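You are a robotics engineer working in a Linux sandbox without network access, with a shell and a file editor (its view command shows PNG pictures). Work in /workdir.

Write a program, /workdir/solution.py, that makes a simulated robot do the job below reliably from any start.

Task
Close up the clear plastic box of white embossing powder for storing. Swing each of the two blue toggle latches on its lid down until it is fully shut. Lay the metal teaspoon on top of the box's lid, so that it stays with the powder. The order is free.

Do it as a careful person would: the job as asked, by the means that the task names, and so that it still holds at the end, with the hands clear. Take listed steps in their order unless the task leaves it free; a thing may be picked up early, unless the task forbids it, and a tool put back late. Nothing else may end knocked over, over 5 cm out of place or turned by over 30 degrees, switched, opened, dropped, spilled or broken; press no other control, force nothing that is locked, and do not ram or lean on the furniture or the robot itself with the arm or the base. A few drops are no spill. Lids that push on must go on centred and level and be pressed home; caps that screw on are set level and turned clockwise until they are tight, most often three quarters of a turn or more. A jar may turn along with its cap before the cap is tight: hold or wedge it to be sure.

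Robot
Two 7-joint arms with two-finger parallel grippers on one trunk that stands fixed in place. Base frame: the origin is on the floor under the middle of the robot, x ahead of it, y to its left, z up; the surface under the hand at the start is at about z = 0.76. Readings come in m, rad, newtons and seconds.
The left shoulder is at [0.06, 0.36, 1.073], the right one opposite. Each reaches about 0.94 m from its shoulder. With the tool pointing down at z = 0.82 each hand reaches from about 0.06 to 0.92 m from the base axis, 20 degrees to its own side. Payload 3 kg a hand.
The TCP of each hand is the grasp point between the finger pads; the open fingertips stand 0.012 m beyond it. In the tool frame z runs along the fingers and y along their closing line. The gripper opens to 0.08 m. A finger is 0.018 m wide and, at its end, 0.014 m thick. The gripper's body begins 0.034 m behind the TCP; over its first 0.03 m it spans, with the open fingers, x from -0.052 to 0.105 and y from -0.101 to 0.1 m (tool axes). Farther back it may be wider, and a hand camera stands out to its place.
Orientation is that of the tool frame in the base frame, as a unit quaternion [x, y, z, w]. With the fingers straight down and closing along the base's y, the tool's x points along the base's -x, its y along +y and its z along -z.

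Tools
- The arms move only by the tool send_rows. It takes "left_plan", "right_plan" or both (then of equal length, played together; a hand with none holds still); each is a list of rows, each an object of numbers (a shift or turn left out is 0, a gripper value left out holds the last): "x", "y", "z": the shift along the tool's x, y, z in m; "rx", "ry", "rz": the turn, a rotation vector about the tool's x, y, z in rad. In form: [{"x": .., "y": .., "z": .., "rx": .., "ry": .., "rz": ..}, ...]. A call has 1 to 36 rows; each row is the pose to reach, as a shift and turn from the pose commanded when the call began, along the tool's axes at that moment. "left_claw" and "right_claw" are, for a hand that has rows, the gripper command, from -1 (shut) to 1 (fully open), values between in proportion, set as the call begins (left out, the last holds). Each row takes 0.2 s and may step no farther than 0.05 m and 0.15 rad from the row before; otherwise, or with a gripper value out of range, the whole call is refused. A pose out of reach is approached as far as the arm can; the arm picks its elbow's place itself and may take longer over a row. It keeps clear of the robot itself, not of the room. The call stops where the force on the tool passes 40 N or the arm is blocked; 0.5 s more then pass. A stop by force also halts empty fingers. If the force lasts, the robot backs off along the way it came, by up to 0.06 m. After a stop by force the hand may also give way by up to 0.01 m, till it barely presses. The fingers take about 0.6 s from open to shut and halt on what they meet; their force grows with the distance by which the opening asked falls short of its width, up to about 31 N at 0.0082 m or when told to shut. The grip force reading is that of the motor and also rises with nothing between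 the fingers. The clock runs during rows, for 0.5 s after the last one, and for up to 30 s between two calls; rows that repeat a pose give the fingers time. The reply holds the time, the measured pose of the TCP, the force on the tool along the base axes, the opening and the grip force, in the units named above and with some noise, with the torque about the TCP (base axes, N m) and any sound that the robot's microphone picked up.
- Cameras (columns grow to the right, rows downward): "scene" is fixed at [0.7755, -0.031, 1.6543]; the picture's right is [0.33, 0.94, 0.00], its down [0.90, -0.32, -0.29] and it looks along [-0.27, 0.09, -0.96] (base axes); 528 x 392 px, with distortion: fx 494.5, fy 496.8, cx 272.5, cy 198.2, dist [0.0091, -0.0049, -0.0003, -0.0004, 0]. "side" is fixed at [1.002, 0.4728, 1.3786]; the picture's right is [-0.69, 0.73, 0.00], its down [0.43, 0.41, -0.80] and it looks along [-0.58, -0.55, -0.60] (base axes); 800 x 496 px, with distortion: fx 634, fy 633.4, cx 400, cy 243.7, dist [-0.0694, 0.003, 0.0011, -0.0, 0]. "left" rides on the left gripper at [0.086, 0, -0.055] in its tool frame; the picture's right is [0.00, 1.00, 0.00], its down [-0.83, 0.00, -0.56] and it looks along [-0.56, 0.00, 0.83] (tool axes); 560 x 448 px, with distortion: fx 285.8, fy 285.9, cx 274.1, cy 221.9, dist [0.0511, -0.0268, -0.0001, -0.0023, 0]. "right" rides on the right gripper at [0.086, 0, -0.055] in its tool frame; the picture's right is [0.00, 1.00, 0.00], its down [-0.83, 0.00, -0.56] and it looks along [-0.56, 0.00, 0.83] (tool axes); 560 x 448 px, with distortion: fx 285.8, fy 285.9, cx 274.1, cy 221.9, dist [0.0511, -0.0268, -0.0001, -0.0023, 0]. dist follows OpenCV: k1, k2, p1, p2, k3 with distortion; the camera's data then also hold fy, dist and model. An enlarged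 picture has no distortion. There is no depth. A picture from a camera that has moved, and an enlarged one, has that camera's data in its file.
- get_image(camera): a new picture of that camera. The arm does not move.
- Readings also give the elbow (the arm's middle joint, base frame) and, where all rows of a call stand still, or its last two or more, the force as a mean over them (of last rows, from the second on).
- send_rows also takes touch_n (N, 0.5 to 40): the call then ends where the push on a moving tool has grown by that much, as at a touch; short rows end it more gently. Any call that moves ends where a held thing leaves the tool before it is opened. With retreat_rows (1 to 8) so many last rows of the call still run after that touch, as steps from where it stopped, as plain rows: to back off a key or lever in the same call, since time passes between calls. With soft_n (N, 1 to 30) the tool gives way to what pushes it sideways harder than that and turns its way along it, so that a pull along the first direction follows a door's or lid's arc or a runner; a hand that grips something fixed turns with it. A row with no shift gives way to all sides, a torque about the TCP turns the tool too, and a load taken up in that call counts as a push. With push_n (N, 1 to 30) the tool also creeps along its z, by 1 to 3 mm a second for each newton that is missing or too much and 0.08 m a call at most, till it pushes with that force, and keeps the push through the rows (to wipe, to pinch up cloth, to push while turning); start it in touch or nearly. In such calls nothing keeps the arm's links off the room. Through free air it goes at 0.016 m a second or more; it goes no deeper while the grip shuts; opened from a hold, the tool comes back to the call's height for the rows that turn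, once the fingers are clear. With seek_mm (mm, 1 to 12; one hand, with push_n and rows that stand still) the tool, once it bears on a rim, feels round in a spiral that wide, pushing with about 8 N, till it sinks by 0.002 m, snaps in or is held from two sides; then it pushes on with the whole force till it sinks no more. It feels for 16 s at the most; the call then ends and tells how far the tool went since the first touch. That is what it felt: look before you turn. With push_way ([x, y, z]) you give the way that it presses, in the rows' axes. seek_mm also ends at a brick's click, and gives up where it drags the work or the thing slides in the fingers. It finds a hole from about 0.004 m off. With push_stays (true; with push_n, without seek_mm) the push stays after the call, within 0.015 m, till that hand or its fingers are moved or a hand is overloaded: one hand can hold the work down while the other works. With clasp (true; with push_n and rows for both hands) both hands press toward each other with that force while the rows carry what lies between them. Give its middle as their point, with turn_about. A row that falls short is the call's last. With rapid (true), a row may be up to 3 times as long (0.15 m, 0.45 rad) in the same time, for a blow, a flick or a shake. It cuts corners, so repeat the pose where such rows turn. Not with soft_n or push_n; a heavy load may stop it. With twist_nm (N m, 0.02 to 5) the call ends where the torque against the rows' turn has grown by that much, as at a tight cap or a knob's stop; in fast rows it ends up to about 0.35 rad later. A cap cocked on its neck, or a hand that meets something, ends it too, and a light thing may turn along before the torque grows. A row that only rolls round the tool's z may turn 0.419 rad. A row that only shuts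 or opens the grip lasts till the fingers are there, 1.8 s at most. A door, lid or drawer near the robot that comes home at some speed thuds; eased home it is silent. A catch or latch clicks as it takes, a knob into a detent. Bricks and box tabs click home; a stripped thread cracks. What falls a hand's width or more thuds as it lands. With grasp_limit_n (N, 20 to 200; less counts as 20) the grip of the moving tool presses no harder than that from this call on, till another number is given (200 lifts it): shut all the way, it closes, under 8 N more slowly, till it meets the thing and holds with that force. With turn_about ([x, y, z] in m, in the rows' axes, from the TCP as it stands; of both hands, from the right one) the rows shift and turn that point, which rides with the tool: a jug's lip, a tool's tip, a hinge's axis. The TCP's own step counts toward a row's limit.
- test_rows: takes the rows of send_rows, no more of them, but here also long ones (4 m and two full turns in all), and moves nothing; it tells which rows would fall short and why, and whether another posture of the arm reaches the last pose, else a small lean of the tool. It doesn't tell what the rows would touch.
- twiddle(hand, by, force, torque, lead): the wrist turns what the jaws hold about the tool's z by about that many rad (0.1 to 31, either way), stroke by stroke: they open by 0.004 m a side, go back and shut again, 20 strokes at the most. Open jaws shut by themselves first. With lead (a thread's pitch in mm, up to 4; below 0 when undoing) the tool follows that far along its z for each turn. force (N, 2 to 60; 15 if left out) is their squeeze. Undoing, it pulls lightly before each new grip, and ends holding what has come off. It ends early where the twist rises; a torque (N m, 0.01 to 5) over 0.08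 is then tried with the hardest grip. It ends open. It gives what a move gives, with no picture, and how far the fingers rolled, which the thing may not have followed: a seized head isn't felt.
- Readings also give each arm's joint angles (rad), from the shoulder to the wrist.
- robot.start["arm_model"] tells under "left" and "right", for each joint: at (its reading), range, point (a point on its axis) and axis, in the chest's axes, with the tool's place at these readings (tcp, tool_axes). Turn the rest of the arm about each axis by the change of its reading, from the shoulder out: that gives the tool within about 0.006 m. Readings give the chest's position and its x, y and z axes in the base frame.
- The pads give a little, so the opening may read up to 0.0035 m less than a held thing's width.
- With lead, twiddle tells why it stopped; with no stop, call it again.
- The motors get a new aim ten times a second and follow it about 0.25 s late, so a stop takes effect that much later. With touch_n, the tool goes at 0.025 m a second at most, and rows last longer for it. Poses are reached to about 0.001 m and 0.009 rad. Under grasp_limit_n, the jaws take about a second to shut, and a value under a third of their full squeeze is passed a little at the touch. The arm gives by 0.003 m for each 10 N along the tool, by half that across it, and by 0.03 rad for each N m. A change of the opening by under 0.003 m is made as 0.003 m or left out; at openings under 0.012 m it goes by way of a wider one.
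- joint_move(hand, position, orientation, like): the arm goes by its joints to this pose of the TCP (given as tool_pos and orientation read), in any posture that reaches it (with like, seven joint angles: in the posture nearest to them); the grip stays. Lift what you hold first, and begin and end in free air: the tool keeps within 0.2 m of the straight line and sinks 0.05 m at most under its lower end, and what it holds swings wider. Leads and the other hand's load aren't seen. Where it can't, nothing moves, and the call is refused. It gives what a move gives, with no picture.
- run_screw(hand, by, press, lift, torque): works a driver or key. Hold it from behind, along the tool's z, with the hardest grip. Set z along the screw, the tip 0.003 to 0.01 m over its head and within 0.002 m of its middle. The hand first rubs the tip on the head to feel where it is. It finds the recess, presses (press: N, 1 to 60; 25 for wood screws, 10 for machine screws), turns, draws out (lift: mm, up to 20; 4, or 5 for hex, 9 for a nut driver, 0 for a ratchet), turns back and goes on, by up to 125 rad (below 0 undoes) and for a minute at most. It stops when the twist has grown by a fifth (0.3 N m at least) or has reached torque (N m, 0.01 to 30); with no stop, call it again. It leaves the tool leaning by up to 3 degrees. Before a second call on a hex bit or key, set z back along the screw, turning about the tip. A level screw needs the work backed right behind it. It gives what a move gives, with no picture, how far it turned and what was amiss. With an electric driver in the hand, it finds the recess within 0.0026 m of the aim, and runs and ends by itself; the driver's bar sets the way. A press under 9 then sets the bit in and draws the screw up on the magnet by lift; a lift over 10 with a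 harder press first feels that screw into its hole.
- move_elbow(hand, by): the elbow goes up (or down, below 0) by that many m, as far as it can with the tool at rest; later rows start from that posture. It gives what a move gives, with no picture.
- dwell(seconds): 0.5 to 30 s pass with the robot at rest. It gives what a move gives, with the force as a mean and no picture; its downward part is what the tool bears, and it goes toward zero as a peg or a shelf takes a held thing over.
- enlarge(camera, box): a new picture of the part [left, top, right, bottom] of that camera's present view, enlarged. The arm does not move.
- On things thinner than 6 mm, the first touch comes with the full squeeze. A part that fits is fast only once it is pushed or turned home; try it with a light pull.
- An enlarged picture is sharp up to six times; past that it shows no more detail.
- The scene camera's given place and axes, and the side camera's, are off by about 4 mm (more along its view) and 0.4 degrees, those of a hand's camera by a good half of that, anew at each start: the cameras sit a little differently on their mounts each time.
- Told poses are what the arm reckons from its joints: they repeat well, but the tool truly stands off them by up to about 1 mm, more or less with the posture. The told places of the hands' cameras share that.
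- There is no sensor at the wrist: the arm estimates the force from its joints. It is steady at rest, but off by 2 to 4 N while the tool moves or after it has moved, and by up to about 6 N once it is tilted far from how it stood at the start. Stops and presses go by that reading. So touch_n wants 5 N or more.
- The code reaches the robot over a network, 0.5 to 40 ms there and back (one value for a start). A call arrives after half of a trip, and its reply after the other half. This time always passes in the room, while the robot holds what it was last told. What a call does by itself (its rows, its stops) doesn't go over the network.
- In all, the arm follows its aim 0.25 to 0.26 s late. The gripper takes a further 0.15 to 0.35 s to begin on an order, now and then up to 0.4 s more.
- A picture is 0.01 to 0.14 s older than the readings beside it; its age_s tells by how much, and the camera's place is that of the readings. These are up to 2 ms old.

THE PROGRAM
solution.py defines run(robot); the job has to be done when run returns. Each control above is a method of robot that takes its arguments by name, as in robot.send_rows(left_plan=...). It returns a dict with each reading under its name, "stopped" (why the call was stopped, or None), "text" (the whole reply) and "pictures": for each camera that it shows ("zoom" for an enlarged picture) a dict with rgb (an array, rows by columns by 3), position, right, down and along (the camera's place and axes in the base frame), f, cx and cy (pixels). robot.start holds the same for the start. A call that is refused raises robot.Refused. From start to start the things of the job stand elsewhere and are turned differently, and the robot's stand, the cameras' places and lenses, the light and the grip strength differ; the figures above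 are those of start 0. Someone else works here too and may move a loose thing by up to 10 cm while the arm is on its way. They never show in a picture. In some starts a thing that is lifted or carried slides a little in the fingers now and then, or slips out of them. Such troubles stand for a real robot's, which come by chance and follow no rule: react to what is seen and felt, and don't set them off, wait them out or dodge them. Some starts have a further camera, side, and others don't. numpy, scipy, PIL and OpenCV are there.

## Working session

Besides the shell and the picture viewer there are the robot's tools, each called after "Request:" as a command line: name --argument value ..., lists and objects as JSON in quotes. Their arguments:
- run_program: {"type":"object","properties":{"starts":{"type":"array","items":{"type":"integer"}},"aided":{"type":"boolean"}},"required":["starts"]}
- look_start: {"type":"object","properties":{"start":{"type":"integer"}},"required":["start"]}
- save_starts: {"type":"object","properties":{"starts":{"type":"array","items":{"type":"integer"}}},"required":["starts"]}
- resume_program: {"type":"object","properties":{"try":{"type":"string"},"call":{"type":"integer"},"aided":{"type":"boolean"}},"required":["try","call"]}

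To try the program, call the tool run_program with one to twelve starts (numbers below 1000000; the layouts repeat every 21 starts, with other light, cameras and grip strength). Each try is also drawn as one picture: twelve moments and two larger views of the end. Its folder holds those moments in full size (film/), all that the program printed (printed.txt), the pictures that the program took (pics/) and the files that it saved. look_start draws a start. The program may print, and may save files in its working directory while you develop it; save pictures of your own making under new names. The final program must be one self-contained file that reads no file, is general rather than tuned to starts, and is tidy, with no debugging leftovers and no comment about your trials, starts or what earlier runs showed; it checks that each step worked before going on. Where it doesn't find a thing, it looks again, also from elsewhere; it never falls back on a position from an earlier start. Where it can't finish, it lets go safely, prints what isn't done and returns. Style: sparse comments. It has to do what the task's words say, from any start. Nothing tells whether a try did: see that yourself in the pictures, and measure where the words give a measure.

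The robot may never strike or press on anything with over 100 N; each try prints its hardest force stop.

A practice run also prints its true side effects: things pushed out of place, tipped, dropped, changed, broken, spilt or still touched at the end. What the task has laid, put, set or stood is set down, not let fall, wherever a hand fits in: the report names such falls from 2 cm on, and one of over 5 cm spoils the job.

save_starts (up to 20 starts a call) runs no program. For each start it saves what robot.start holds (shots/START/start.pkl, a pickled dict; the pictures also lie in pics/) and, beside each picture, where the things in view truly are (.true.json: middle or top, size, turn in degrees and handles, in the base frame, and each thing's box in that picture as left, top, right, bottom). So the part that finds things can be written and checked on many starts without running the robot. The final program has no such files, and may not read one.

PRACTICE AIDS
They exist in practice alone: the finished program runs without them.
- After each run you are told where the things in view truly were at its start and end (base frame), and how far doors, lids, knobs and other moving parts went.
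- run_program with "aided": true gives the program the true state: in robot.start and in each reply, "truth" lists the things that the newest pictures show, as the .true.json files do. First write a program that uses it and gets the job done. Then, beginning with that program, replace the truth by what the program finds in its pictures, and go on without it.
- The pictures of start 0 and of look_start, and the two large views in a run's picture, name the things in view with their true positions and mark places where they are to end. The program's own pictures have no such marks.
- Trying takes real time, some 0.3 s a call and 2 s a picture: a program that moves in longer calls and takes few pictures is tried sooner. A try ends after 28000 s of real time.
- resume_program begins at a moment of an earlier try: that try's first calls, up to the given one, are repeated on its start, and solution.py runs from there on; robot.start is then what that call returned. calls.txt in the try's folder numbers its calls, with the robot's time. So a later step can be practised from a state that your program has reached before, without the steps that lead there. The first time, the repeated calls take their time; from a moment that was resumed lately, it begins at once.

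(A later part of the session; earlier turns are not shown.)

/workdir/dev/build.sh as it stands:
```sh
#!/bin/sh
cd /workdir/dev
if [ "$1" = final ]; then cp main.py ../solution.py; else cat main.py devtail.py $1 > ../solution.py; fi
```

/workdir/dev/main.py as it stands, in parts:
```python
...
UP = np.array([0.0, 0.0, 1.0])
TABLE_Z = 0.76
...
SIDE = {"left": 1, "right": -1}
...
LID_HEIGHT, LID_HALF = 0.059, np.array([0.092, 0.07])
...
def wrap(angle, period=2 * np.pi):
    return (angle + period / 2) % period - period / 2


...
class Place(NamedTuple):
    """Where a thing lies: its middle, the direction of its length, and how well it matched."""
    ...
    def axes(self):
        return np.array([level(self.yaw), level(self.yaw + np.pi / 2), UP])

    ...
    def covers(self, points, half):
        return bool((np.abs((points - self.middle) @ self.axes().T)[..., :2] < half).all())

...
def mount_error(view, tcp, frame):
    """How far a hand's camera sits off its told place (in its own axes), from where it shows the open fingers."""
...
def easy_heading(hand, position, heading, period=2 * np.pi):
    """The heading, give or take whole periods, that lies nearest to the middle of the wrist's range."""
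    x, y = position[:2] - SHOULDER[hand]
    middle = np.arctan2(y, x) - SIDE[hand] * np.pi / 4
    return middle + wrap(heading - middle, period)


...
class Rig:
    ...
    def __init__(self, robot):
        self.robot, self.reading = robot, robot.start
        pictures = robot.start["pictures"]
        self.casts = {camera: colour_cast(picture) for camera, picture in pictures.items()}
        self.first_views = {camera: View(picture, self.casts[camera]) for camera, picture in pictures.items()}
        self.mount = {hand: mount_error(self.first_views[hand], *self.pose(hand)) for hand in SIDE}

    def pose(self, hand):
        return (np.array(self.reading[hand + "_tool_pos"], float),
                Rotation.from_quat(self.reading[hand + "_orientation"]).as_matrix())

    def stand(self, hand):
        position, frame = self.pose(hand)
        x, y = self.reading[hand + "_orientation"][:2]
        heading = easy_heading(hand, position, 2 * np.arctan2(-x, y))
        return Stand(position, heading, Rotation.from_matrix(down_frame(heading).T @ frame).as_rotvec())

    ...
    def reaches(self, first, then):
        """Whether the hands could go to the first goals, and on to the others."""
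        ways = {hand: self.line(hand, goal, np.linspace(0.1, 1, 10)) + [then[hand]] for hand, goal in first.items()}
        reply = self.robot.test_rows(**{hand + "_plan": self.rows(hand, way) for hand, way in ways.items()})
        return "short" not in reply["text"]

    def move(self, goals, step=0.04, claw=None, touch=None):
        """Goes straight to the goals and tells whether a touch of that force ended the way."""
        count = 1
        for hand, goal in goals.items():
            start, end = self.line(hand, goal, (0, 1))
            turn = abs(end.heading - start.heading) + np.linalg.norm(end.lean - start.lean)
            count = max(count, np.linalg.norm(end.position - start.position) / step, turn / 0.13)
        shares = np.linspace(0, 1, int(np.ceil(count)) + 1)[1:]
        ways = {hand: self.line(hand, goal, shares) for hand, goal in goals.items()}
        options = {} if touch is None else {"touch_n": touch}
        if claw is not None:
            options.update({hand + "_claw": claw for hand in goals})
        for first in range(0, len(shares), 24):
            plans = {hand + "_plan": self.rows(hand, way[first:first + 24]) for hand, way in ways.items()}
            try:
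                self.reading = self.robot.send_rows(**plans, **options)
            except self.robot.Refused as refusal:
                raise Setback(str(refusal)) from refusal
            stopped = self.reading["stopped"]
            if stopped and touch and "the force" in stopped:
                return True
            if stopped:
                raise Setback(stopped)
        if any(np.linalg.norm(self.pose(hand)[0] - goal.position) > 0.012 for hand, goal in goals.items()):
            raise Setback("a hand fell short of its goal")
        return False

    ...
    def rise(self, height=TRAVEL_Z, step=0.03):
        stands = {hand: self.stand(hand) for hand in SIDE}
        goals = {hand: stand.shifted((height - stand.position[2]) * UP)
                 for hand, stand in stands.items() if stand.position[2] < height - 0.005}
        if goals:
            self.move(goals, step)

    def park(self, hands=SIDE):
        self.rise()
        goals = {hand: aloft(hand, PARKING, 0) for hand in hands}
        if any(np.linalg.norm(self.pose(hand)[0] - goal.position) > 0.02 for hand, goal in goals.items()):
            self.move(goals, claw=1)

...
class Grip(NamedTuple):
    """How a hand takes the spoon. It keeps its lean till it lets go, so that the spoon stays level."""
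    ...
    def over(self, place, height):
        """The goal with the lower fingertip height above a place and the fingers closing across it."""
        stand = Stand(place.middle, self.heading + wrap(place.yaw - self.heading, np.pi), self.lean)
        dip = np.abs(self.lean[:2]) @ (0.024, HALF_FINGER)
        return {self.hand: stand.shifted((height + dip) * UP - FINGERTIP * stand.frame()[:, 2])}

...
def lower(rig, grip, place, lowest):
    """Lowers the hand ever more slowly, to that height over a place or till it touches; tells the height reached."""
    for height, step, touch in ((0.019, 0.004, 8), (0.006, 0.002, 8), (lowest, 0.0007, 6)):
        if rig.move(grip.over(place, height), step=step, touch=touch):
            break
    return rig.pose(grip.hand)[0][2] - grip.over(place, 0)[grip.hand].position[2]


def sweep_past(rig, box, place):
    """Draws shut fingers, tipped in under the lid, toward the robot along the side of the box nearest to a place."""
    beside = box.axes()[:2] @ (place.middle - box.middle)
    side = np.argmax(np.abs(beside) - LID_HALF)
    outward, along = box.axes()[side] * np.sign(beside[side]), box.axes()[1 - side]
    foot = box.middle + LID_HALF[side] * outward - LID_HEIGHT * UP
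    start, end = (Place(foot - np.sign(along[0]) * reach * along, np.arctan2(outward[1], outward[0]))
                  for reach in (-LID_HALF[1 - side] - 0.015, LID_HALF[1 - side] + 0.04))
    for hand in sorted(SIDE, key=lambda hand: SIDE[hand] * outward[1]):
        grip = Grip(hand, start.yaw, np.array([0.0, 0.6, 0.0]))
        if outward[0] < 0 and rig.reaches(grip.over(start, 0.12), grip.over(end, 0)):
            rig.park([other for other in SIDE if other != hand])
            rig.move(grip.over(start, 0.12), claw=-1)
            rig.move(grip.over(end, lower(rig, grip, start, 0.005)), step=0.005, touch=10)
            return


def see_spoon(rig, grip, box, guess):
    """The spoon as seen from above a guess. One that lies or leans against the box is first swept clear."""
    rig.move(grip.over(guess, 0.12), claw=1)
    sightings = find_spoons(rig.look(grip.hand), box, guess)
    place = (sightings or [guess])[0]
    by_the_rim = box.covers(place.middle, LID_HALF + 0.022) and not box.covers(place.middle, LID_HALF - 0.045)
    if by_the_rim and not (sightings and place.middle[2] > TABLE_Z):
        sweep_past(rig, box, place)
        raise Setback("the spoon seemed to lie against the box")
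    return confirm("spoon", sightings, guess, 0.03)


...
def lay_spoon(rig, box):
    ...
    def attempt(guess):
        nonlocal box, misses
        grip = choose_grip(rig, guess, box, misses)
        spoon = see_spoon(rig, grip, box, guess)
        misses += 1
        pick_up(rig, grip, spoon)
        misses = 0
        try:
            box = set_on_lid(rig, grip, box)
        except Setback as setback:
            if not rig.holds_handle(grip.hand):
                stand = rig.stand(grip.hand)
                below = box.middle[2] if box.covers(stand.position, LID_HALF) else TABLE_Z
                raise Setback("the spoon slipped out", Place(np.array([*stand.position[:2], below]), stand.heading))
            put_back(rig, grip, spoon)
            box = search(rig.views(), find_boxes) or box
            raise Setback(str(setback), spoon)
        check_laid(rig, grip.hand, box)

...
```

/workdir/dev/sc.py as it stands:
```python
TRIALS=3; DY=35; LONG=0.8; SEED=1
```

Request:
run_program --starts '[2,4,20,7]' --aided true

```text
start 2: the program ran to its end; ended at 663 s after 346 calls; force stops 0; side effects: powder box was pushed out of place; picture: runs/020_start2/film.png
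truly, at the start (base frame, m): right powder box latch middle [0.724, -0.119, 0.821], turned to 100.0 degrees (shut 0.0, open 100.0); left powder box latch middle [0.637, 0.053, 0.821], turned to 100.0 degrees (shut 0.0, open 100.0); teaspoon middle [0.454, 0.046, 0.767], turned 78.0 degrees; powder box lid middle [0.681, -0.033, 0.815], turned -63.0 degrees; large clear stamp middle [0.595, -0.255, 0.769], turned -82.0 degrees; powder tray middle [0.665, 0.22, 0.77], turned -4.0 degrees; heat tool switch middle [0.678, -0.327, 0.792], turned to -0.0 degrees (shut 0.0, open -22.0); heat tool middle [0.712, -0.35, 0.792], turned 10.0 degrees; scrap paper middle [0.675, 0.37, 0.76], its own corners [[0.598, 0.418, 0.76], [0.604, 0.314, 0.76], [0.752, 0.321, 0.76], [0.746, 0.426, 0.76]], 100% lying open; anti-static powder brush middle [0.742, -0.181, 0.778], turned 13.0 degrees; craft mat middle [0.75, -0.2, 0.761], turned -90.0 degrees; piece of twine middle [0.541, 0.468, 0.761]; brush cap middle [0.748, -0.127, 0.774], turned 13.0 degrees; wire stand middle [0.777, -0.339, 0.773], turned to -0.0 degrees (shut 0.0, open 62.0); embossing powder box middle [0.681, -0.033, 0.789], turned -63.0 degrees; cross-lock tweezers middle [0.757, -0.441, 0.77], turned -6.0 degrees
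truly, at the end (base frame, m): right powder box latch middle [0.622, 0.012, 0.811], turned to -0.0 degrees (shut 0.0, open 100.0); left powder box latch middle [0.707, 0.177, 0.811], turned to -0.0 degrees (shut 0.0, open 100.0); teaspoon middle [0.611, 0.186, 0.804], turned -22.0 degrees; powder box lid middle [0.664, 0.095, 0.815], turned -117.0 degrees; piece of twine middle [0.541, 0.468, 0.761]; dust cloth middle [0.665, 0.545, 0.761], its own corners [[0.592, 0.63, 0.761], [0.579, 0.473, 0.764], [0.735, 0.459, 0.764], [0.749, 0.617, 0.762]], 100% lying open; heat tool switch middle [0.678, -0.327, 0.792], turned to -0.0 degrees (shut 0.0, open -22.0); scrap paper middle [0.675, 0.37, 0.76], its own corners [[0.598, 0.418, 0.76], [0.604, 0.314, 0.76], [0.752, 0.321, 0.76], [0.746, 0.426, 0.76]], 100% lying open; heat tool middle [0.712, -0.35, 0.792], turned 10.0 degrees; tweezer arm middle [0.739, -0.447, 0.768], turned to -0.0 degrees (shut 0.0, open 4.0); large clear stamp middle [0.595, -0.255, 0.769], turned -82.0 degrees; cross-lock tweezers middle [0.757, -0.441, 0.77], turned -6.0 degrees; powder tray middle [0.673, 0.246, 0.77], turned -10.0 degrees; heat tool cord middle [0.768, -0.604, 0.768]; gift box lid middle [0.81, 0.56, 0.794], turned -82.0 degrees; wire stand middle [0.777, -0.339, 0.773], turned to -0.0 degrees (shut 0.0, open 62.0)
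truly, parts that move: right powder box latch turns from 0 (shut) to 100 (open) degrees: 100 at the start, -0 to 100 on the way, -0 at the end; left powder box latch turns from 0 (shut) to 100 (open) degrees: 100 at the start, -0 to 100 on the way, -0 at the end; heat tool switch turns from 0 (shut) to -22 (open) degrees: -0 at the start, -0 to -0 on the way, -0 at the end; wire stand turns from 0 (shut) to 62 (open) degrees: -0 at the start, -0 to -0 on the way, -0 at the end; tweezer arm turns from 0 (shut) to 4 (open) degrees: -0 at the start, -0 to -0 on the way, -0 at the end
drop [-0.05  -0.081] -23 -> [-0.069 -0.085] z0.770 yaw -14 tilt 0 box [-0. -1.]
Setback: the spoon slipped out.
  swept -> [-0.113 -0.101] z0.770 yaw -8 tilt 13 box [-0. -1.]
Setback: the spoon seemed to lie against the box.
  -> OK 103s [ 0.002 -0.005] z0.826 yaw -0 tilt 5 box [-6. -4.]
drop [-0.079 -0.08 ] -29 -> [-0.082 -0.078] z0.770 yaw -29 tilt 5 box [-6. -4.]
Setback: the spoon slipped out.
  swept -> [-0.127 -0.101] z0.770 yaw -37 tilt 13 box [-5. -2.]
Setback: the spoon seemed to lie against the box.
  -> OK 112s [-0.002 -0.012] z0.826 yaw -1 tilt 13 box [-11.  -4.]
drop [-0.048 -0.08 ] -16 -> [-0.084 -0.091] z0.804 yaw 32 tilt 35 box [-11.  -4.]
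Setback: the spoon slipped out.
Setback: the spoon is not where it was.
  swept -> [-0.227  0.034] z0.804 yaw 42 tilt 38 box [-16. 127.]
Setback: the spoon seemed to lie against the box.
Setback: the spoon is not in sight.
Setback: the spoon is not in sight.
Setback: the spoon is not in sight.
Setback: the spoon is not in sight.
Setback: the spoon is not in sight.
Setback: the spoon is not in sight.
Setback: the spoon is not in sight.
Setback: the spoon is not in sight.
Setback: the spoon is not in sight.
  -> FAILED 12 attempts failed 432s [-0.227  0.034] z0.804 yaw 42 tilt 38 box [-16. 127.]

start 4: the program ran to its end; ended at 521 s after 254 calls; force stops 0; side effects: none; picture: runs/020_start4/film.png
truly, at the start (base frame, m): right powder box latch middle [0.724, -0.119, 0.821], turned to 100.0 degrees (shut 0.0, open 100.0); left powder box latch middle [0.637, 0.053, 0.821], turned to 100.0 degrees (shut 0.0, open 100.0); teaspoon middle [0.323, -0.066, 0.767], turned 77.0 degrees; powder box lid middle [0.681, -0.033, 0.815], turned -63.0 degrees; heat tool switch middle [0.678, -0.327, 0.792], turned to -0.0 degrees (shut 0.0, open -22.0); heat tool middle [0.712, -0.35, 0.792], turned 10.0 degrees; large clear stamp middle [0.595, -0.255, 0.769], turned -82.0 degrees; cross-lock tweezers middle [0.757, -0.441, 0.77], turned -6.0 degrees; powder tray middle [0.665, 0.22, 0.77], turned -4.0 degrees; tweezer arm middle [0.739, -0.447, 0.768], turned to -0.0 degrees (shut 0.0, open 4.0); wire stand middle [0.777, -0.339, 0.773], turned to -0.0 degrees (shut 0.0, open 62.0); anti-static powder brush middle [0.742, -0.181, 0.778], turned 13.0 degrees; craft mat middle [0.75, -0.2, 0.761], turned -90.0 degrees; embossing powder box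 middle [0.681, -0.033, 0.789], turned -63.0 degrees; card front middle [0.85, 0.22, 0.76], turned -86.0 degrees; scrap paper middle [0.675, 0.37, 0.76], its own corners [[0.598, 0.418, 0.76], [0.604, 0.314, 0.76], [0.752, 0.321, 0.76], [0.746, 0.426, 0.76]], 100% lying open
truly, at the end (base frame, m): right powder box latch middle [0.722, -0.116, 0.811], turned to -0.0 degrees (shut 0.0, open 100.0); left powder box latch middle [0.64, 0.05, 0.811], turned to -0.0 degrees (shut 0.0, open 100.0); teaspoon middle [0.583, 0.03, 0.805], turned -68.0 degrees; powder box lid middle [0.681, -0.033, 0.815], turned -63.0 degrees; piece of twine middle [0.541, 0.468, 0.761]; dust cloth middle [0.665, 0.545, 0.761], its own corners [[0.592, 0.63, 0.761], [0.579, 0.473, 0.764], [0.735, 0.459, 0.764], [0.749, 0.617, 0.762]], 100% lying open; heat tool switch middle [0.678, -0.327, 0.792], turned to -0.0 degrees (shut 0.0, open -22.0); scrap paper middle [0.675, 0.37, 0.76], its own corners [[0.598, 0.418, 0.76], [0.604, 0.314, 0.76], [0.752, 0.321, 0.76], [0.746, 0.426, 0.76]], 100% lying open; heat tool middle [0.712, -0.35, 0.792], turned 10.0 degrees; tweezer arm middle [0.739, -0.447, 0.768], turned to -0.0 degrees (shut 0.0, open 4.0); large clear stamp middle [0.595, -0.255, 0.769], turned -82.0 degrees; cross-lock tweezers middle [0.757, -0.441, 0.77], turned -6.0 degrees; heat tool cord middle [0.768, -0.604, 0.768]; gift box lid middle [0.81, 0.56, 0.794], turned -82.0 degrees; wire stand middle [0.777, -0.339, 0.773], turned to -0.0 degrees (shut 0.0, open 62.0); powder tray middle [0.665, 0.22, 0.77], turned -4.0 degrees
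truly, parts that move: right powder box latch turns from 0 (shut) to 100 (open) degrees: 100 at the start, -0 to 100 on the way, -0 at the end; left powder box latch turns from 0 (shut) to 100 (open) degrees: 100 at the start, -0 to 100 on the way, -0 at the end; heat tool switch turns from 0 (shut) to -22 (open) degrees: -0 at the start, -0 to -0 on the way, -0 at the end; tweezer arm turns from 0 (shut) to 4 (open) degrees: -0 at the start, -0 to -0 on the way, -0 at the end; wire stand turns from 0 (shut) to 62 (open) degrees: -0 at the start, -0 to -0 on the way, -0 at the end
Setback: the spoon is not where it was.
Setback: the spoon is not where it was.
drop [ 0.006 -0.08 ] -23 -> [ 0.01 -0.08] z0.805 yaw -51 tilt 35 box [ 0. -0.]
Setback: the spoon slipped out.
Setback: the spoon is not where it was.
  swept -> [-0.099 -0.06 ] z0.805 yaw -4 tilt 37 box [ 0. -0.]
Setback: the spoon seemed to lie against the box.
Setback: the spoon is not where it was.
  swept -> [-0.099 -0.06 ] z0.805 yaw -5 tilt 37 box [ 0. -0.]
Setback: the spoon seemed to lie against the box.
  swept -> [-0.099 -0.06 ] z0.805 yaw -5 tilt 37 box [ 0. -0.]
Setback: the spoon seemed to lie against the box.
  swept -> [-0.099 -0.06 ] z0.805 yaw -5 tilt 37 box [ 0. -0.]
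Setback: the spoon seemed to lie against the box.
Setback: the spoon is not in sight.
  swept -> [-0.099 -0.06 ] z0.805 yaw -5 tilt 37 box [ 0. -0.]
Setback: the spoon seemed to lie against the box.
  swept -> [-0.1   -0.059] z0.805 yaw -5 tilt 37 box [ 0. -0.]
Setback: the spoon seemed to lie against the box.
  -> FAILED 12 attempts failed 505s [-0.1   -0.059] z0.805 yaw -5 tilt 37 box [ 0. -0.]

start 20: the program crashed; ended at 210 s after 143 calls; force stops 0; side effects: none; picture: runs/020_start20/film.png
truly, at the start (base frame, m): right powder box latch middle [0.774, -0.069, 0.821], turned to 100.0 degrees (shut 0.0, open 100.0); left powder box latch middle [0.687, 0.103, 0.821], turned to 100.0 degrees (shut 0.0, open 100.0); teaspoon middle [0.434, -0.086, 0.767], turned 43.0 degrees; powder box lid middle [0.731, 0.017, 0.815], turned -63.0 degrees; large clear stamp middle [0.645, -0.205, 0.769], turned -82.0 degrees; heat tool switch middle [0.728, -0.277, 0.792], turned to -0.0 degrees (shut 0.0, open -22.0); heat tool middle [0.762, -0.3, 0.792], turned 10.0 degrees; anti-static powder brush middle [0.792, -0.131, 0.778], turned 13.0 degrees; wire stand middle [0.827, -0.289, 0.773], turned to -0.0 degrees (shut 0.0, open 62.0); cross-lock tweezers middle [0.807, -0.391, 0.77], turned -6.0 degrees; tweezer arm middle [0.789, -0.397, 0.768], turned to -0.0 degrees (shut 0.0, open 4.0); craft mat middle [0.8, -0.15, 0.761], turned -90.0 degrees; brush cap middle [0.798, -0.077, 0.774], turned 13.0 degrees; heart tag middle [0.853, -0.144, 0.763], turned -69.0 degrees; powder tray middle [0.715, 0.27, 0.77], turned -4.0 degrees; embossing powder box middle [0.731, 0.017, 0.789], turned -63.0 degrees
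truly, at the end (base frame, m): right powder box latch middle [0.778, -0.064, 0.811], turned to -0.0 degrees (shut 0.0, open 100.0); left powder box latch middle [0.694, 0.102, 0.811], turned to -0.0 degrees (shut 0.0, open 100.0); teaspoon middle [0.669, 0.078, 0.827], turned 22.0 degrees; powder box lid middle [0.736, 0.019, 0.815], turned -63.0 degrees; embossing powder box middle [0.736, 0.019, 0.789], turned -63.0 degrees; powder tray middle [0.715, 0.27, 0.77], turned -4.0 degrees; brush cap middle [0.798, -0.077, 0.774], turned 13.0 degrees; scrap paper middle [0.725, 0.42, 0.76], its own corners [[0.648, 0.468, 0.76], [0.654, 0.364, 0.76], [0.802, 0.371, 0.76], [0.796, 0.476, 0.76]], 100% lying open; large clear stamp middle [0.645, -0.205, 0.769], turned -82.0 degrees; heat tool switch middle [0.728, -0.277, 0.792], turned to -0.0 degrees (shut 0.0, open -22.0); heat tool middle [0.762, -0.3, 0.792], turned 10.0 degrees; ink pad lid middle [0.883, -0.035, 0.775], turned -76.0 degrees; anti-static powder brush middle [0.792, -0.131, 0.778], turned 13.0 degrees; watermark ink pad middle [0.883, -0.035, 0.77], turned -76.0 degrees; gel pen middle [0.653, -0.725, 0.764], turned -92.0 degrees; tweezer arm middle [0.789, -0.397, 0.768], turned to -0.0 degrees (shut 0.0, open 4.0)
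truly, parts that move: right powder box latch turns from 0 (shut) to 100 (open) degrees: 100 at the start, -0 to 100 on the way, -0 at the end; left powder box latch turns from 0 (shut) to 100 (open) degrees: 100 at the start, 0 to 100 on the way, -0 at the end; heat tool switch turns from 0 (shut) to -22 (open) degrees: -0 at the start, -0 to -0 on the way, -0 at the end; wire stand turns from 0 (shut) to 62 (open) degrees: -0 at the start, -0 to -0 on the way, -0 at the end; tweezer arm turns from 0 (shut) to 4 (open) degrees: -0 at the start, -0 to -0 on the way, -0 at the end
Setback: the spoon is not where it was.
Setback: the spoon is not where it was.
Setback: the spoon slipped out.
drop [ 0.024 -0.089] -12 -> [ 0.072 -0.165] z0.772 yaw 60 tilt 173 box [-0.  1.]
Setback: the spoon slipped out.
Setback: the spoon slipped out.
  -> OK 110s [-0.005  0.004] z0.827 yaw 2 tilt 176 box [5. 3.]
Setback: the spoon slipped out.
  swept -> [-0.083 -0.028] z0.827 yaw 86 tilt 176 box [5. 3.]
Setback: the spoon seemed to lie against the box.
Traceback (most recent call last):
  File "solution.py", line 432, in move
    self.reading = self.robot.send_rows(**plans, **options)
                   ~~~~~~~~~~~~~~~~~~~~^^^^^^^^^^^^^^^^^^^^
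Refused: row 1 steps farther than a row can; nothing moved

The above exception was the direct cause of the following exception:

Traceback (most recent call last):
  File "solution.py", line 830, in run
    rig.park(); print("  ->", ok, "%.0fs" % (rig.reading["clock"] - t0), _rel(robot, box))
    ~~~~~~~~^^
  File "solution.py", line 461, in park
    self.move(goals, claw=1)
    ~~~~~~~~~^^^^^^^^^^^^^^^
  File "solution.py", line 784, in _m
    try: return _move(self, goals, *a, **k)
                ~~~~~^^^^^^^^^^^^^^^^^^^^^^
  File "solution.py", line 434, in move
    raise Setback(str(refusal)) from refusal
<run_path>.Setback: row 1 steps farther than a row can; nothing moved

start 7: the program ran to its end; ended at 278 s after 185 calls; force stops 0; side effects: none; picture: runs/020_start7/film.png
truly, at the start (base frame, m): right powder box latch middle [0.724, -0.069, 0.821], turned to 100.0 degrees (shut 0.0, open 100.0); left powder box latch middle [0.637, 0.104, 0.821], turned to 100.0 degrees (shut 0.0, open 100.0); teaspoon middle [0.362, 0.072, 0.767], turned 136.0 degrees; powder box lid middle [0.681, 0.017, 0.815], turned -63.0 degrees; heat tool switch middle [0.678, -0.277, 0.792], turned to -0.0 degrees (shut 0.0, open -22.0); heat tool middle [0.712, -0.3, 0.792], turned 10.0 degrees; powder tray middle [0.665, 0.27, 0.77], turned -4.0 degrees; large clear stamp middle [0.595, -0.205, 0.769], turned -82.0 degrees; cross-lock tweezers middle [0.757, -0.39, 0.77], turned -6.0 degrees; scrap paper middle [0.675, 0.42, 0.76], its own corners [[0.598, 0.469, 0.76], [0.604, 0.364, 0.76], [0.752, 0.371, 0.76], [0.746, 0.476, 0.76]], 100% lying open; wire stand middle [0.777, -0.289, 0.773], turned to -0.0 degrees (shut 0.0, open 62.0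); tweezer arm middle [0.739, -0.397, 0.768], turned to -0.0 degrees (shut 0.0, open 4.0); anti-static powder brush middle [0.742, -0.131, 0.778], turned 13.0 degrees; craft mat middle [0.75, -0.15, 0.761], turned -90.0 degrees; embossing powder box middle [0.681, 0.017, 0.789], turned -63.0 degrees; piece of twine middle [0.54, 0.518, 0.761]
truly, at the end (base frame, m): right powder box latch middle [0.717, -0.07, 0.811], turned to -0.0 degrees (shut 0.0, open 100.0); left powder box latch middle [0.636, 0.097, 0.811], turned to -0.0 degrees (shut 0.0, open 100.0); teaspoon middle [0.671, 0.02, 0.827], turned 114.0 degrees; powder box lid middle [0.677, 0.014, 0.815], turned -64.0 degrees; piece of twine middle [0.54, 0.518, 0.761]; scrap paper middle [0.675, 0.42, 0.76], its own corners [[0.598, 0.469, 0.76], [0.604, 0.364, 0.76], [0.752, 0.371, 0.76], [0.746, 0.476, 0.76]], 100% lying open; dust cloth middle [0.665, 0.595, 0.761], its own corners [[0.592, 0.68, 0.761], [0.579, 0.523, 0.764], [0.735, 0.51, 0.764], [0.749, 0.667, 0.762]], 100% lying open; heat tool switch middle [0.678, -0.277, 0.792], turned to -0.0 degrees (shut 0.0, open -22.0); heat tool middle [0.712, -0.299, 0.792], turned 10.0 degrees; tweezer arm middle [0.739, -0.397, 0.768], turned to -0.0 degrees (shut 0.0, open 4.0); cross-lock tweezers middle [0.757, -0.39, 0.77], turned -6.0 degrees; powder tray middle [0.665, 0.27, 0.77], turned -4.0 degrees; gel pen middle [0.604, -0.724, 0.764], turned -92.0 degrees; heat tool cord middle [0.768, -0.554, 0.768]; large clear stamp middle [0.595, -0.205, 0.769], turned -82.0 degrees; wire stand middle [0.777, -0.289, 0.773], turned to -0.0 degrees (shut 0.0, open 62.0)
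truly, parts that move: right powder box latch turns from 0 (shut) to 100 (open) degrees: 100 at the start, -0 to 100 on the way, -0 at the end; left powder box latch turns from 0 (shut) to 100 (open) degrees: 100 at the start, -0 to 100 on the way, -0 at the end; heat tool switch turns from 0 (shut) to -22 (open) degrees: -0 at the start, -0 to -0 on the way, -0 at the end; wire stand turns from 0 (shut) to 62 (open) degrees: -0 at the start, -0 to -0 on the way, -0 at the end; tweezer arm turns from 0 (shut) to 4 (open) degrees: -0 at the start, -0 to -0 on the way, -0 at the end
drop [ 0.05  -0.088] -18 -> [ 0.045 -0.098] z0.770 yaw 5 tilt 13 box [0. 1.]
Setback: the spoon slipped out.
Setback: the spoon is not where it was.
  -> OK 60s [-0.005 -0.   ] z0.826 yaw -1 tilt 13 box [0. 1.]
drop [-0.104 -0.058] 24 -> [-0.102 -0.055] z0.810 yaw 22 tilt 43 box [0. 1.]
Setback: the spoon slipped out.
  swept -> [-0.103 -0.127] z0.769 yaw -40 tilt 13 box [0. 1.]
Setback: the spoon seemed to lie against the box.
  -> OK 125s [-0.001 -0.   ] z0.826 yaw -1 tilt 13 box [0. 1.]
drop [-0.027 -0.088] -16 -> [-0.02  -0.143] z0.771 yaw -5 tilt 176 box [0. 1.]
Setback: the spoon slipped out.
Setback: the spoon is not where it was.
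  -> OK 77s [-0.009 -0.006] z0.827 yaw -3 tilt 176 box [-4. -1.]
```

```bash
cd /workdir/runs; awk '/=== scenario 1/{f=1} f' 020_start20/log.txt | grep -v "^look" | cut -c1-210 | sed -n 12,45p; tail -8 020_start20/calls.txt | cut -c1-300
```

```text
  find_spoons (0.7363 0.0167 0.8184 -69.0 s0.70) 2.1s
move t=153.2 {'claw': 1} l [0.6812 0.4508 1.0001] err [1.2 0.8 0.1] w0.0797 F[-1.2  0.5  1. ] r [ 0.6794 -0.4506  1.0004] err [-0.6 -0.6  0.4] w0.0799 F[0.1 1.4 1.5]  
  find_spoons  2.1s
  find_spoons (0.7388 0.0020 0.8184 -74.2 s0.75) 2.4s
move t=161.1 {'claw': 1} r [ 0.5009 -0.4795  1.0008] err [0.9 0.5 0.8] w0.0799 F[ 1.3 -0.3 -0.6]  
reaches {'left': (-74, array([0., 0., 0.]))} True
move t=164.0 {'claw': 1} l [0.7409 0.0021 0.9516] err [2.1 0.1 1.2] w0.0797 F[ 1.1  2.2 -0.8]  
  find_spoons (0.7289 0.0297 0.8184 -61.2 s0.71) 0.9s
move t=166.3 {'claw': 0.0} l [0.7269 0.0334 0.9008] err [-0.1  0.2  0.4] w0.0398 F[1.9 0.6 0. ]  
  fit_spoon (0.7283 0.0306 0.8184 -62.9 s0.69) 0.0s
move t=169.6 {'step': 0.004, 'touch': 8} l [0.7269 0.0331 0.8496] err [-0.1 -0.1  0.2] w0.0398 F[ 0.6 -0.6  1.1]  
move t=171.5 {'step': 0.002, 'touch': 8} l [0.7267 0.0333 0.836 ] err [-0.3  0.1 -0.4] w0.0398 F[-0.3 -0.1  1.2]  
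move t=173.2 {'step': 0.0007, 'touch': 6} l [0.7267 0.0331 0.8318] err [-0.3 -0.1 -0.1] w0.0398 F[-0.8 -0.2 -0.5]  
  fit_spoon (0.7258 0.0349 0.8184 -63.6 s0.58) 0.1s
move t=174.4 {'claw': -1} l [0.7267 0.0331 0.8319] err [0.  0.  0.1] w0.0060 F[-0.7 -0.2 -0.5]  
move t=175.3 {} l [0.7265 0.033  0.8617] err [-0.2 -0.1 -0.3] w0.0060 F[ 0.3  0.1 -1.9]  
SETBACK stopped in row 4 (left hand): the held thing left the tool; the commanded pose i
move t=176.9 {'step': 0.025} l [0.6719 0.1088 0.8606] err [0.3 0.5 0.2] w0.0000 F[ 1.4 -0.5 -2.2] stopped in row 4 (left hand): the held thing left the tool; the commanded pose is now the  
SETBACK the spoon slipped out
move t=177.8 {} l [0.6719 0.1086 0.8908] err [ 0.  -0.2  0.8] w0.0000 F[-0.8 -0.7 -2.7]  
reaches {'left': (-44, array([ 0.0828, -0.2359,  0.    ]))} True
move t=179.2 {'claw': 1} l [0.6707 0.1119 0.8954] err [ 0.1  0.4 -0.3] w0.0797 F[ 0.4 -1.  -1.2]  
  find_spoons  0.8s
reaches {'right': (116, array([0. , 0.6, 0. ]))} False
reaches {'left': (116, array([0. , 0.6, 0. ]))} True
move t=187.0 {'claw': -1} l [0.763  0.1416 0.8953] err [-0.3 -0.5  0.6] w0.0000 F[ 0.   0.4 -0.2]  
move t=193.2 {'step': 0.004, 'touch': 8} l [0.7634 0.1419 0.794 ] err [ 0.1 -0.2  0.3] w0.0000 F[2.3 1.2 0.6]  
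move t=195.2 {'step': 0.002, 'touch': 8} l [0.7628 0.1419 0.781 ] err [-0.5 -0.2  0.3] w0.0000 F[0.9 0.6 1.3]  
move t=196.3 {'step': 0.0007, 'touch': 6} l [0.7639 0.1417 0.7799] err [ 0.6 -0.4  0.2] w0.0000 F[ 0.6  0.  -0.7]  
move t=205.4 {'step': 0.005, 'touch': 10} l [0.5881 0.0557 0.7798] err [-0.5  0.1 -0.1] w0.0000 F[ 1.8  0.8 -1.9]  
move t=206.7 {} l [0.5872 0.0553 0.8897] err [-0.9 -0.4 -0.3] w0.0000 F[ 0.3  1.4 -2.3]  
SETBACK the spoon seemed to lie against the box
SETBACK row 1 steps farther than a row can; nothing moved
move t=209.2 {'claw': 1} l [0.5735 0.1257 0.9087] err [  73.5 -354.3  -91.3] w0.0799 F[ 2.3  0.7 -1.2] r [ 0.5009 -0.479   1.001 ] err [0.9 1.  1. ] w0.0799 F[ 0.8  1.  -1. ]  
134 195.2 s send_rows
135 196.3 s send_rows
136 201.6 s send_rows
137 205.4 s send_rows
138 206.7 s send_rows
139 206.7 s get_image
140 209.2 s send_rows
141 209.9 s send_rows
```

```bash
cd /workdir/dev; python - <<'E'
s=open('main.py').read()
def rep(a,b):
    global s
    assert s.count(a)==1,a
    s=s.replace(a,b)
rep('''        self.mount = {hand: mount_error(self.first_views[hand], *self.pose(hand)) for hand in SIDE}
''','''        self.mount = {hand: mount_error(self.first_views[hand], *self.pose(hand)) for hand in SIDE}
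        self.winding = {hand: easy_heading(hand, self.pose(hand)[0], 0.0) for hand in SIDE}
''')
rep('''        heading = easy_heading(hand, position, 2 * np.arctan2(-x, y))
''','''        heading = self.winding[hand] + wrap(2 * np.arctan2(-x, y) - self.winding[hand])
''')
rep('''            stopped = self.reading["stopped"]
''','''            self.winding = {hand: self.stand(hand).heading for hand in SIDE}
            stopped = self.reading["stopped"]
''')
rep("range(0, len(shares), 24)","range(0, len(shares), 22)"); rep("first + 24","first + 22")
a=s.index("def sweep_past"); b=s.index("def see_spoon")
s=s[:a]+'''def sweep_past(rig, box, place):
    """Draws shut, tipped fingers toward the robot along the box's side at a place: over the lid's rim, then under."""
    beside = box.axes()[:2] @ (place.middle - box.middle)
    side = np.argmax(np.abs(beside) - LID_HALF)
    outward, along = box.axes()[side] * np.sign(beside[side]), box.axes()[1 - side]
    heading, run = np.arctan2(outward[1], outward[0]), -np.sign(along[0]) * (LID_HALF[1 - side] + 0.015) * along
    rim = box.middle + LID_HALF[side] * outward
    passes = [(Place(middle - run, heading), Place(middle + 1.3 * run, heading))
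              for middle in (rim - 0.018 * outward, rim - LID_HEIGHT * UP)]
    for hand in sorted(SIDE, key=lambda hand: SIDE[hand] * outward[1]):
        grip = Grip(hand, heading, np.array([0.0, 0.6, 0.0]))
        if outward[0] < 0 and all(rig.reaches(grip.over(start, 0.12), grip.over(end, 0)) for start, end in passes):
            rig.park([other for other in SIDE if other != hand])
            for start, end in passes:
                rig.move(grip.over(start, 0.12), claw=-1)
                rig.move(grip.over(end, lower(rig, grip, start, 0.005)), step=0.005, touch=10)
                rig.rise()
            return


'''+s[b:]
rep('''                below = box.middle[2] if box.covers(stand.position, LID_HALF) else TABLE_Z
''','''                below = box.middle[2] if box.covers(stand.position, LID_HALF + 0.03) else TABLE_Z
''')
open('main.py','w').write(s)
E
./build.sh "sc.py edge.py"; awk 'length>120' main.py
```

```text
(no output)
```

Request:
run_program --starts '[2,4,20]' --aided true

```text
start 2: the program ran to its end; ended at 532 s after 298 calls; force stops 0; side effects: none; picture: runs/021_start2/film.png
truly, at the start (base frame, m): right powder box latch middle [0.724, -0.119, 0.821], turned to 100.0 degrees (shut 0.0, open 100.0); left powder box latch middle [0.637, 0.053, 0.821], turned to 100.0 degrees (shut 0.0, open 100.0); teaspoon middle [0.454, 0.046, 0.767], turned 78.0 degrees; powder box lid middle [0.681, -0.033, 0.815], turned -63.0 degrees; large clear stamp middle [0.595, -0.255, 0.769], turned -82.0 degrees; powder tray middle [0.665, 0.22, 0.77], turned -4.0 degrees; heat tool switch middle [0.678, -0.327, 0.792], turned to -0.0 degrees (shut 0.0, open -22.0); heat tool middle [0.712, -0.35, 0.792], turned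 10.0 degrees; scrap paper middle [0.675, 0.37, 0.76], its own corners [[0.598, 0.418, 0.76], [0.604, 0.314, 0.76], [0.752, 0.321, 0.76], [0.746, 0.426, 0.76]], 100% lying open; anti-static powder brush middle [0.742, -0.181, 0.778], turned 13.0 degrees; craft mat middle [0.75, -0.2, 0.761], turned -90.0 degrees; piece of twine middle [0.541, 0.468, 0.761]; brush cap middle [0.748, -0.127, 0.774], turned 13.0 degrees; wire stand middle [0.777, -0.339, 0.773], turned to -0.0 degrees (shut 0.0, open 62.0); embossing powder box middle [0.681, -0.033, 0.789], turned -63.0 degrees; cross-lock tweezers middle [0.757, -0.441, 0.77], turned -6.0 degrees
truly, at the end (base frame, m): right powder box latch middle [0.721, -0.117, 0.811], turned to -0.0 degrees (shut 0.0, open 100.0); left powder box latch middle [0.639, 0.049, 0.811], turned to -0.0 degrees (shut 0.0, open 100.0); teaspoon middle [0.684, -0.039, 0.827], turned -61.0 degrees; powder box lid middle [0.68, -0.034, 0.815], turned -64.0 degrees; piece of twine middle [0.541, 0.468, 0.761]; dust cloth middle [0.665, 0.545, 0.761], its own corners [[0.592, 0.63, 0.761], [0.579, 0.473, 0.764], [0.735, 0.459, 0.764], [0.749, 0.617, 0.762]], 100% lying open; heat tool switch middle [0.678, -0.327, 0.792], turned to -0.0 degrees (shut 0.0, open -22.0); scrap paper middle [0.675, 0.37, 0.76], its own corners [[0.598, 0.418, 0.76], [0.604, 0.314, 0.76], [0.752, 0.321, 0.76], [0.746, 0.426, 0.76]], 100% lying open; heat tool middle [0.712, -0.35, 0.792], turned 10.0 degrees; tweezer arm middle [0.739, -0.447, 0.768], turned to -0.0 degrees (shut 0.0, open 4.0); large clear stamp middle [0.595, -0.255, 0.769], turned -82.0 degrees; cross-lock tweezers middle [0.757, -0.441, 0.77], turned -6.0 degrees; heat tool cord middle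 [0.768, -0.604, 0.768]; gift box lid middle [0.81, 0.56, 0.794], turned -82.0 degrees; wire stand middle [0.777, -0.339, 0.773], turned to -0.0 degrees (shut 0.0, open 62.0); powder tray middle [0.665, 0.22, 0.77], turned -4.0 degrees
truly, parts that move: right powder box latch turns from 0 (shut) to 100 (open) degrees: 100 at the start, -0 to 100 on the way, -0 at the end; left powder box latch turns from 0 (shut) to 100 (open) degrees: 100 at the start, -0 to 100 on the way, -0 at the end; heat tool switch turns from 0 (shut) to -22 (open) degrees: -0 at the start, -0 to -0 on the way, -0 at the end; wire stand turns from 0 (shut) to 62 (open) degrees: -0 at the start, -0 to -0 on the way, -0 at the end; tweezer arm turns from 0 (shut) to 4 (open) degrees: -0 at the start, -0 to -0 on the way, -0 at the end
Setback: the spoon is not where it was.
Setback: the spoon is not where it was.
drop [-0.05  -0.081] -23 -> [-0.064 -0.065] z0.771 yaw -12 tilt 176 box [-0. -0.]
Setback: the spoon slipped out.
  swept -> [-0.178 -0.039] z0.768 yaw -65 tilt 176 box [-0. -0.]
Setback: the spoon seemed to lie against the box.
  -> OK 146s [ 0.002 -0.004] z0.827 yaw -1 tilt 176 box [-2. -1.]
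drop [-0.079 -0.08 ] -29 -> [-0.09  -0.073] z0.771 yaw -29 tilt 176 box [-1. -1.]
Setback: the spoon slipped out.
  swept -> [-0.157 -0.082] z0.768 yaw 44 tilt 149 box [-1. -1.]
Setback: the spoon seemed to lie against the box.
Setback: the fingers did not close on the handle.
  -> OK 154s [0.011 0.004] z0.827 yaw -0 tilt 176 box [5. 2.]
drop [-0.048 -0.08 ] -16 -> [-0.047 -0.08 ] z0.771 yaw -16 tilt 176 box [5. 2.]
Setback: the spoon slipped out.
  swept -> [-0.06 -0.09] z0.771 yaw -1 tilt 176 box [5. 2.]
Setback: the spoon seemed to lie against the box.
  swept -> [-0.07  -0.096] z0.771 yaw 1 tilt 176 box [5. 2.]
Setback: the spoon seemed to lie against the box.
  -> OK 216s [0.007 0.   ] z0.827 yaw 3 tilt 176 box [-0. -1.]

start 4: the program ran to its end; ended at 454 s after 242 calls; force stops 0; side effects: teaspoon was let fall 4 cm into its place; picture: runs/021_start4/film.png
truly, at the start (base frame, m): right powder box latch middle [0.724, -0.119, 0.821], turned to 100.0 degrees (shut 0.0, open 100.0); left powder box latch middle [0.637, 0.053, 0.821], turned to 100.0 degrees (shut 0.0, open 100.0); teaspoon middle [0.323, -0.066, 0.767], turned 77.0 degrees; powder box lid middle [0.681, -0.033, 0.815], turned -63.0 degrees; heat tool switch middle [0.678, -0.327, 0.792], turned to -0.0 degrees (shut 0.0, open -22.0); heat tool middle [0.712, -0.35, 0.792], turned 10.0 degrees; large clear stamp middle [0.595, -0.255, 0.769], turned -82.0 degrees; cross-lock tweezers middle [0.757, -0.441, 0.77], turned -6.0 degrees; powder tray middle [0.665, 0.22, 0.77], turned -4.0 degrees; tweezer arm middle [0.739, -0.447, 0.768], turned to -0.0 degrees (shut 0.0, open 4.0); wire stand middle [0.777, -0.339, 0.773], turned to -0.0 degrees (shut 0.0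, open 62.0); anti-static powder brush middle [0.742, -0.181, 0.778], turned 13.0 degrees; craft mat middle [0.75, -0.2, 0.761], turned -90.0 degrees; embossing powder box middle [0.681, -0.033, 0.789], turned -63.0 degrees; card front middle [0.85, 0.22, 0.76], turned -86.0 degrees; scrap paper middle [0.675, 0.37, 0.76], its own corners [[0.598, 0.418, 0.76], [0.604, 0.314, 0.76], [0.752, 0.321, 0.76], [0.746, 0.426, 0.76]], 100% lying open
truly, at the end (base frame, m): right powder box latch middle [0.722, -0.116, 0.811], turned to -0.0 degrees (shut 0.0, open 100.0); left powder box latch middle [0.639, 0.05, 0.811], turned to -0.0 degrees (shut 0.0, open 100.0); teaspoon middle [0.606, -0.061, 0.805], turned 86.0 degrees; powder box lid middle [0.68, -0.033, 0.815], turned -64.0 degrees; piece of twine middle [0.541, 0.468, 0.761]; dust cloth middle [0.665, 0.545, 0.761], its own corners [[0.592, 0.63, 0.761], [0.579, 0.473, 0.764], [0.735, 0.459, 0.764], [0.749, 0.617, 0.762]], 100% lying open; heat tool switch middle [0.678, -0.327, 0.792], turned to -0.0 degrees (shut 0.0, open -22.0); scrap paper middle [0.675, 0.37, 0.76], its own corners [[0.598, 0.418, 0.76], [0.604, 0.314, 0.76], [0.752, 0.321, 0.76], [0.746, 0.426, 0.76]], 100% lying open; heat tool middle [0.712, -0.35, 0.792], turned 10.0 degrees; tweezer arm middle [0.739, -0.447, 0.768], turned to -0.0 degrees (shut 0.0, open 4.0); cross-lock tweezers middle [0.757, -0.441, 0.77], turned -6.0 degrees; large clear stamp middle [0.595, -0.255, 0.769], turned -82.0 degrees; heat tool cord middle [0.768, -0.604, 0.768]; gift box lid middle [0.81, 0.56, 0.794], turned -82.0 degrees; wire stand middle [0.777, -0.339, 0.773], turned to -0.0 degrees (shut 0.0, open 62.0); powder tray middle [0.665, 0.22, 0.77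], turned -4.0 degrees
truly, parts that move: right powder box latch turns from 0 (shut) to 100 (open) degrees: 100 at the start, -0 to 100 on the way, -0 at the end; left powder box latch turns from 0 (shut) to 100 (open) degrees: 100 at the start, -0 to 100 on the way, -0 at the end; heat tool switch turns from 0 (shut) to -22 (open) degrees: -0 at the start, -0 to -0 on the way, -0 at the end; tweezer arm turns from 0 (shut) to 4 (open) degrees: -0 at the start, -0 to -0 on the way, -0 at the end; wire stand turns from 0 (shut) to 62 (open) degrees: -0 at the start, -0 to -0 on the way, -0 at the end
drop [ 0.006 -0.08 ] -23 -> [-0.008 -0.079] z0.805 yaw -31 tilt 34 box [-0. -1.]
Setback: the spoon slipped out.
Setback: the fingers did not close on the handle.
Setback: the fingers did not close on the handle.
Setback: the spoon is not where it was.
  swept -> [-0.008 -0.079] z0.805 yaw -31 tilt 34 box [-0. -1.]
Setback: the spoon seemed to lie against the box.
  swept -> [-0.008 -0.079] z0.805 yaw -31 tilt 34 box [-0. -1.]
Setback: the spoon seemed to lie against the box.
  swept -> [-0.008 -0.079] z0.805 yaw -31 tilt 34 box [-0. -1.]
Setback: the spoon seemed to lie against the box.
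Setback: the spoon is not where it was.
  swept -> [-0.008 -0.079] z0.805 yaw -31 tilt 34 box [-0. -1.]
Setback: the spoon seemed to lie against the box.
  swept -> [-0.008 -0.079] z0.805 yaw -31 tilt 34 box [-0. -1.]
Setback: the spoon seemed to lie against the box.
  swept -> [-0.008 -0.079] z0.805 yaw -31 tilt 34 box [-0. -1.]
Setback: the spoon seemed to lie against the box.
  swept -> [-0.008 -0.079] z0.805 yaw -31 tilt 34 box [-0. -1.]
Setback: the spoon seemed to lie against the box.
  -> FAILED 12 attempts failed 438s [-0.008 -0.079] z0.805 yaw -31 tilt 34 box [-0. -1.]

start 20: the program ran to its end; ended at 165 s after 123 calls; force stops 0; side effects: spoon was dropped, not set down; teaspoon was let fall 6 cm into its place; picture: runs/021_start20/film.png
truly, at the start (base frame, m): right powder box latch middle [0.774, -0.069, 0.821], turned to 100.0 degrees (shut 0.0, open 100.0); left powder box latch middle [0.687, 0.103, 0.821], turned to 100.0 degrees (shut 0.0, open 100.0); teaspoon middle [0.434, -0.086, 0.767], turned 43.0 degrees; powder box lid middle [0.731, 0.017, 0.815], turned -63.0 degrees; large clear stamp middle [0.645, -0.205, 0.769], turned -82.0 degrees; heat tool switch middle [0.728, -0.277, 0.792], turned to -0.0 degrees (shut 0.0, open -22.0); heat tool middle [0.762, -0.3, 0.792], turned 10.0 degrees; anti-static powder brush middle [0.792, -0.131, 0.778], turned 13.0 degrees; wire stand middle [0.827, -0.289, 0.773], turned to -0.0 degrees (shut 0.0, open 62.0); cross-lock tweezers middle [0.807, -0.391, 0.77], turned -6.0 degrees; tweezer arm middle [0.789, -0.397, 0.768], turned to -0.0 degrees (shut 0.0, open 4.0); craft mat middle [0.8, -0.15, 0.761], turned -90.0 degrees; brush cap middle [0.798, -0.077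, 0.774], turned 13.0 degrees; heart tag middle [0.853, -0.144, 0.763], turned -69.0 degrees; powder tray middle [0.715, 0.27, 0.77], turned -4.0 degrees; embossing powder box middle [0.731, 0.017, 0.789], turned -63.0 degrees
truly, at the end (base frame, m): right powder box latch middle [0.773, -0.066, 0.811], turned to -0.0 degrees (shut 0.0, open 100.0); left powder box latch middle [0.69, 0.1, 0.811], turned to -0.0 degrees (shut 0.0, open 100.0); teaspoon middle [0.6, -0.106, 0.768], turned 162.0 degrees; powder box lid middle [0.731, 0.017, 0.815], turned -63.0 degrees; piece of twine middle [0.591, 0.518, 0.761]; scrap paper middle [0.725, 0.42, 0.76], its own corners [[0.648, 0.468, 0.76], [0.654, 0.364, 0.76], [0.802, 0.371, 0.76], [0.796, 0.476, 0.76]], 100% lying open; dust cloth middle [0.715, 0.595, 0.761], its own corners [[0.642, 0.68, 0.761], [0.629, 0.523, 0.764], [0.785, 0.509, 0.764], [0.799, 0.667, 0.762]], 100% lying open; heat tool switch middle [0.728, -0.277, 0.792], turned to -0.0 degrees (shut 0.0, open -22.0); heat tool middle [0.762, -0.3, 0.792], turned 10.0 degrees; gel pen middle [0.653, -0.725, 0.764], turned -92.0 degrees; tweezer arm middle [0.789, -0.397, 0.768], turned to -0.0 degrees (shut 0.0, open 4.0); powder tray middle [0.715, 0.27, 0.77], turned -4.0 degrees; cross-lock tweezers middle [0.807, -0.391, 0.77], turned -6.0 degrees; large clear stamp middle [0.645, -0.205, 0.769], turned -82.0 degrees; heat tool cord middle [0.818, -0.554, 0.768]; gel pen middle [0.757, -0.739, 0.764], turned -83.0 degrees
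truly, parts that move: right powder box latch turns from 0 (shut) to 100 (open) degrees: 100 at the start, -0 to 100 on the way, -0 at the end; left powder box latch turns from 0 (shut) to 100 (open) degrees: 100 at the start, -0 to 100 on the way, -0 at the end; heat tool switch turns from 0 (shut) to -22 (open) degrees: -0 at the start, -0 to -0 on the way, -0 at the end; wire stand turns from 0 (shut) to 62 (open) degrees: -0 at the start, -0 to -0 on the way, -0 at the end; tweezer arm turns from 0 (shut) to 4 (open) degrees: -0 at the start, -0 to -0 on the way, -0 at the end
Setback: the spoon is not where it was.
Setback: the spoon is not where it was.
Setback: the spoon slipped out.
Setback: the spoon is not where it was.
Setback: the spoon slipped out.
Setback: the spoon is not where it was.
Setback: the spoon slipped out.
Setback: the spoon is not in sight.
Setback: the spoon is not where it was.
Setback: the spoon is not where it was.
drop [ 0.024 -0.089] -12 -> [ 0.051 -0.172] z0.768 yaw 46 tilt 13 box [-0.  1.]
Setback: the spoon slipped out.
Setback: the spoon is not where it was.
  -> FAILED 12 attempts failed 149s [ 0.051 -0.172] z0.768 yaw 46 tilt 13 box [-0.  1.]
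```

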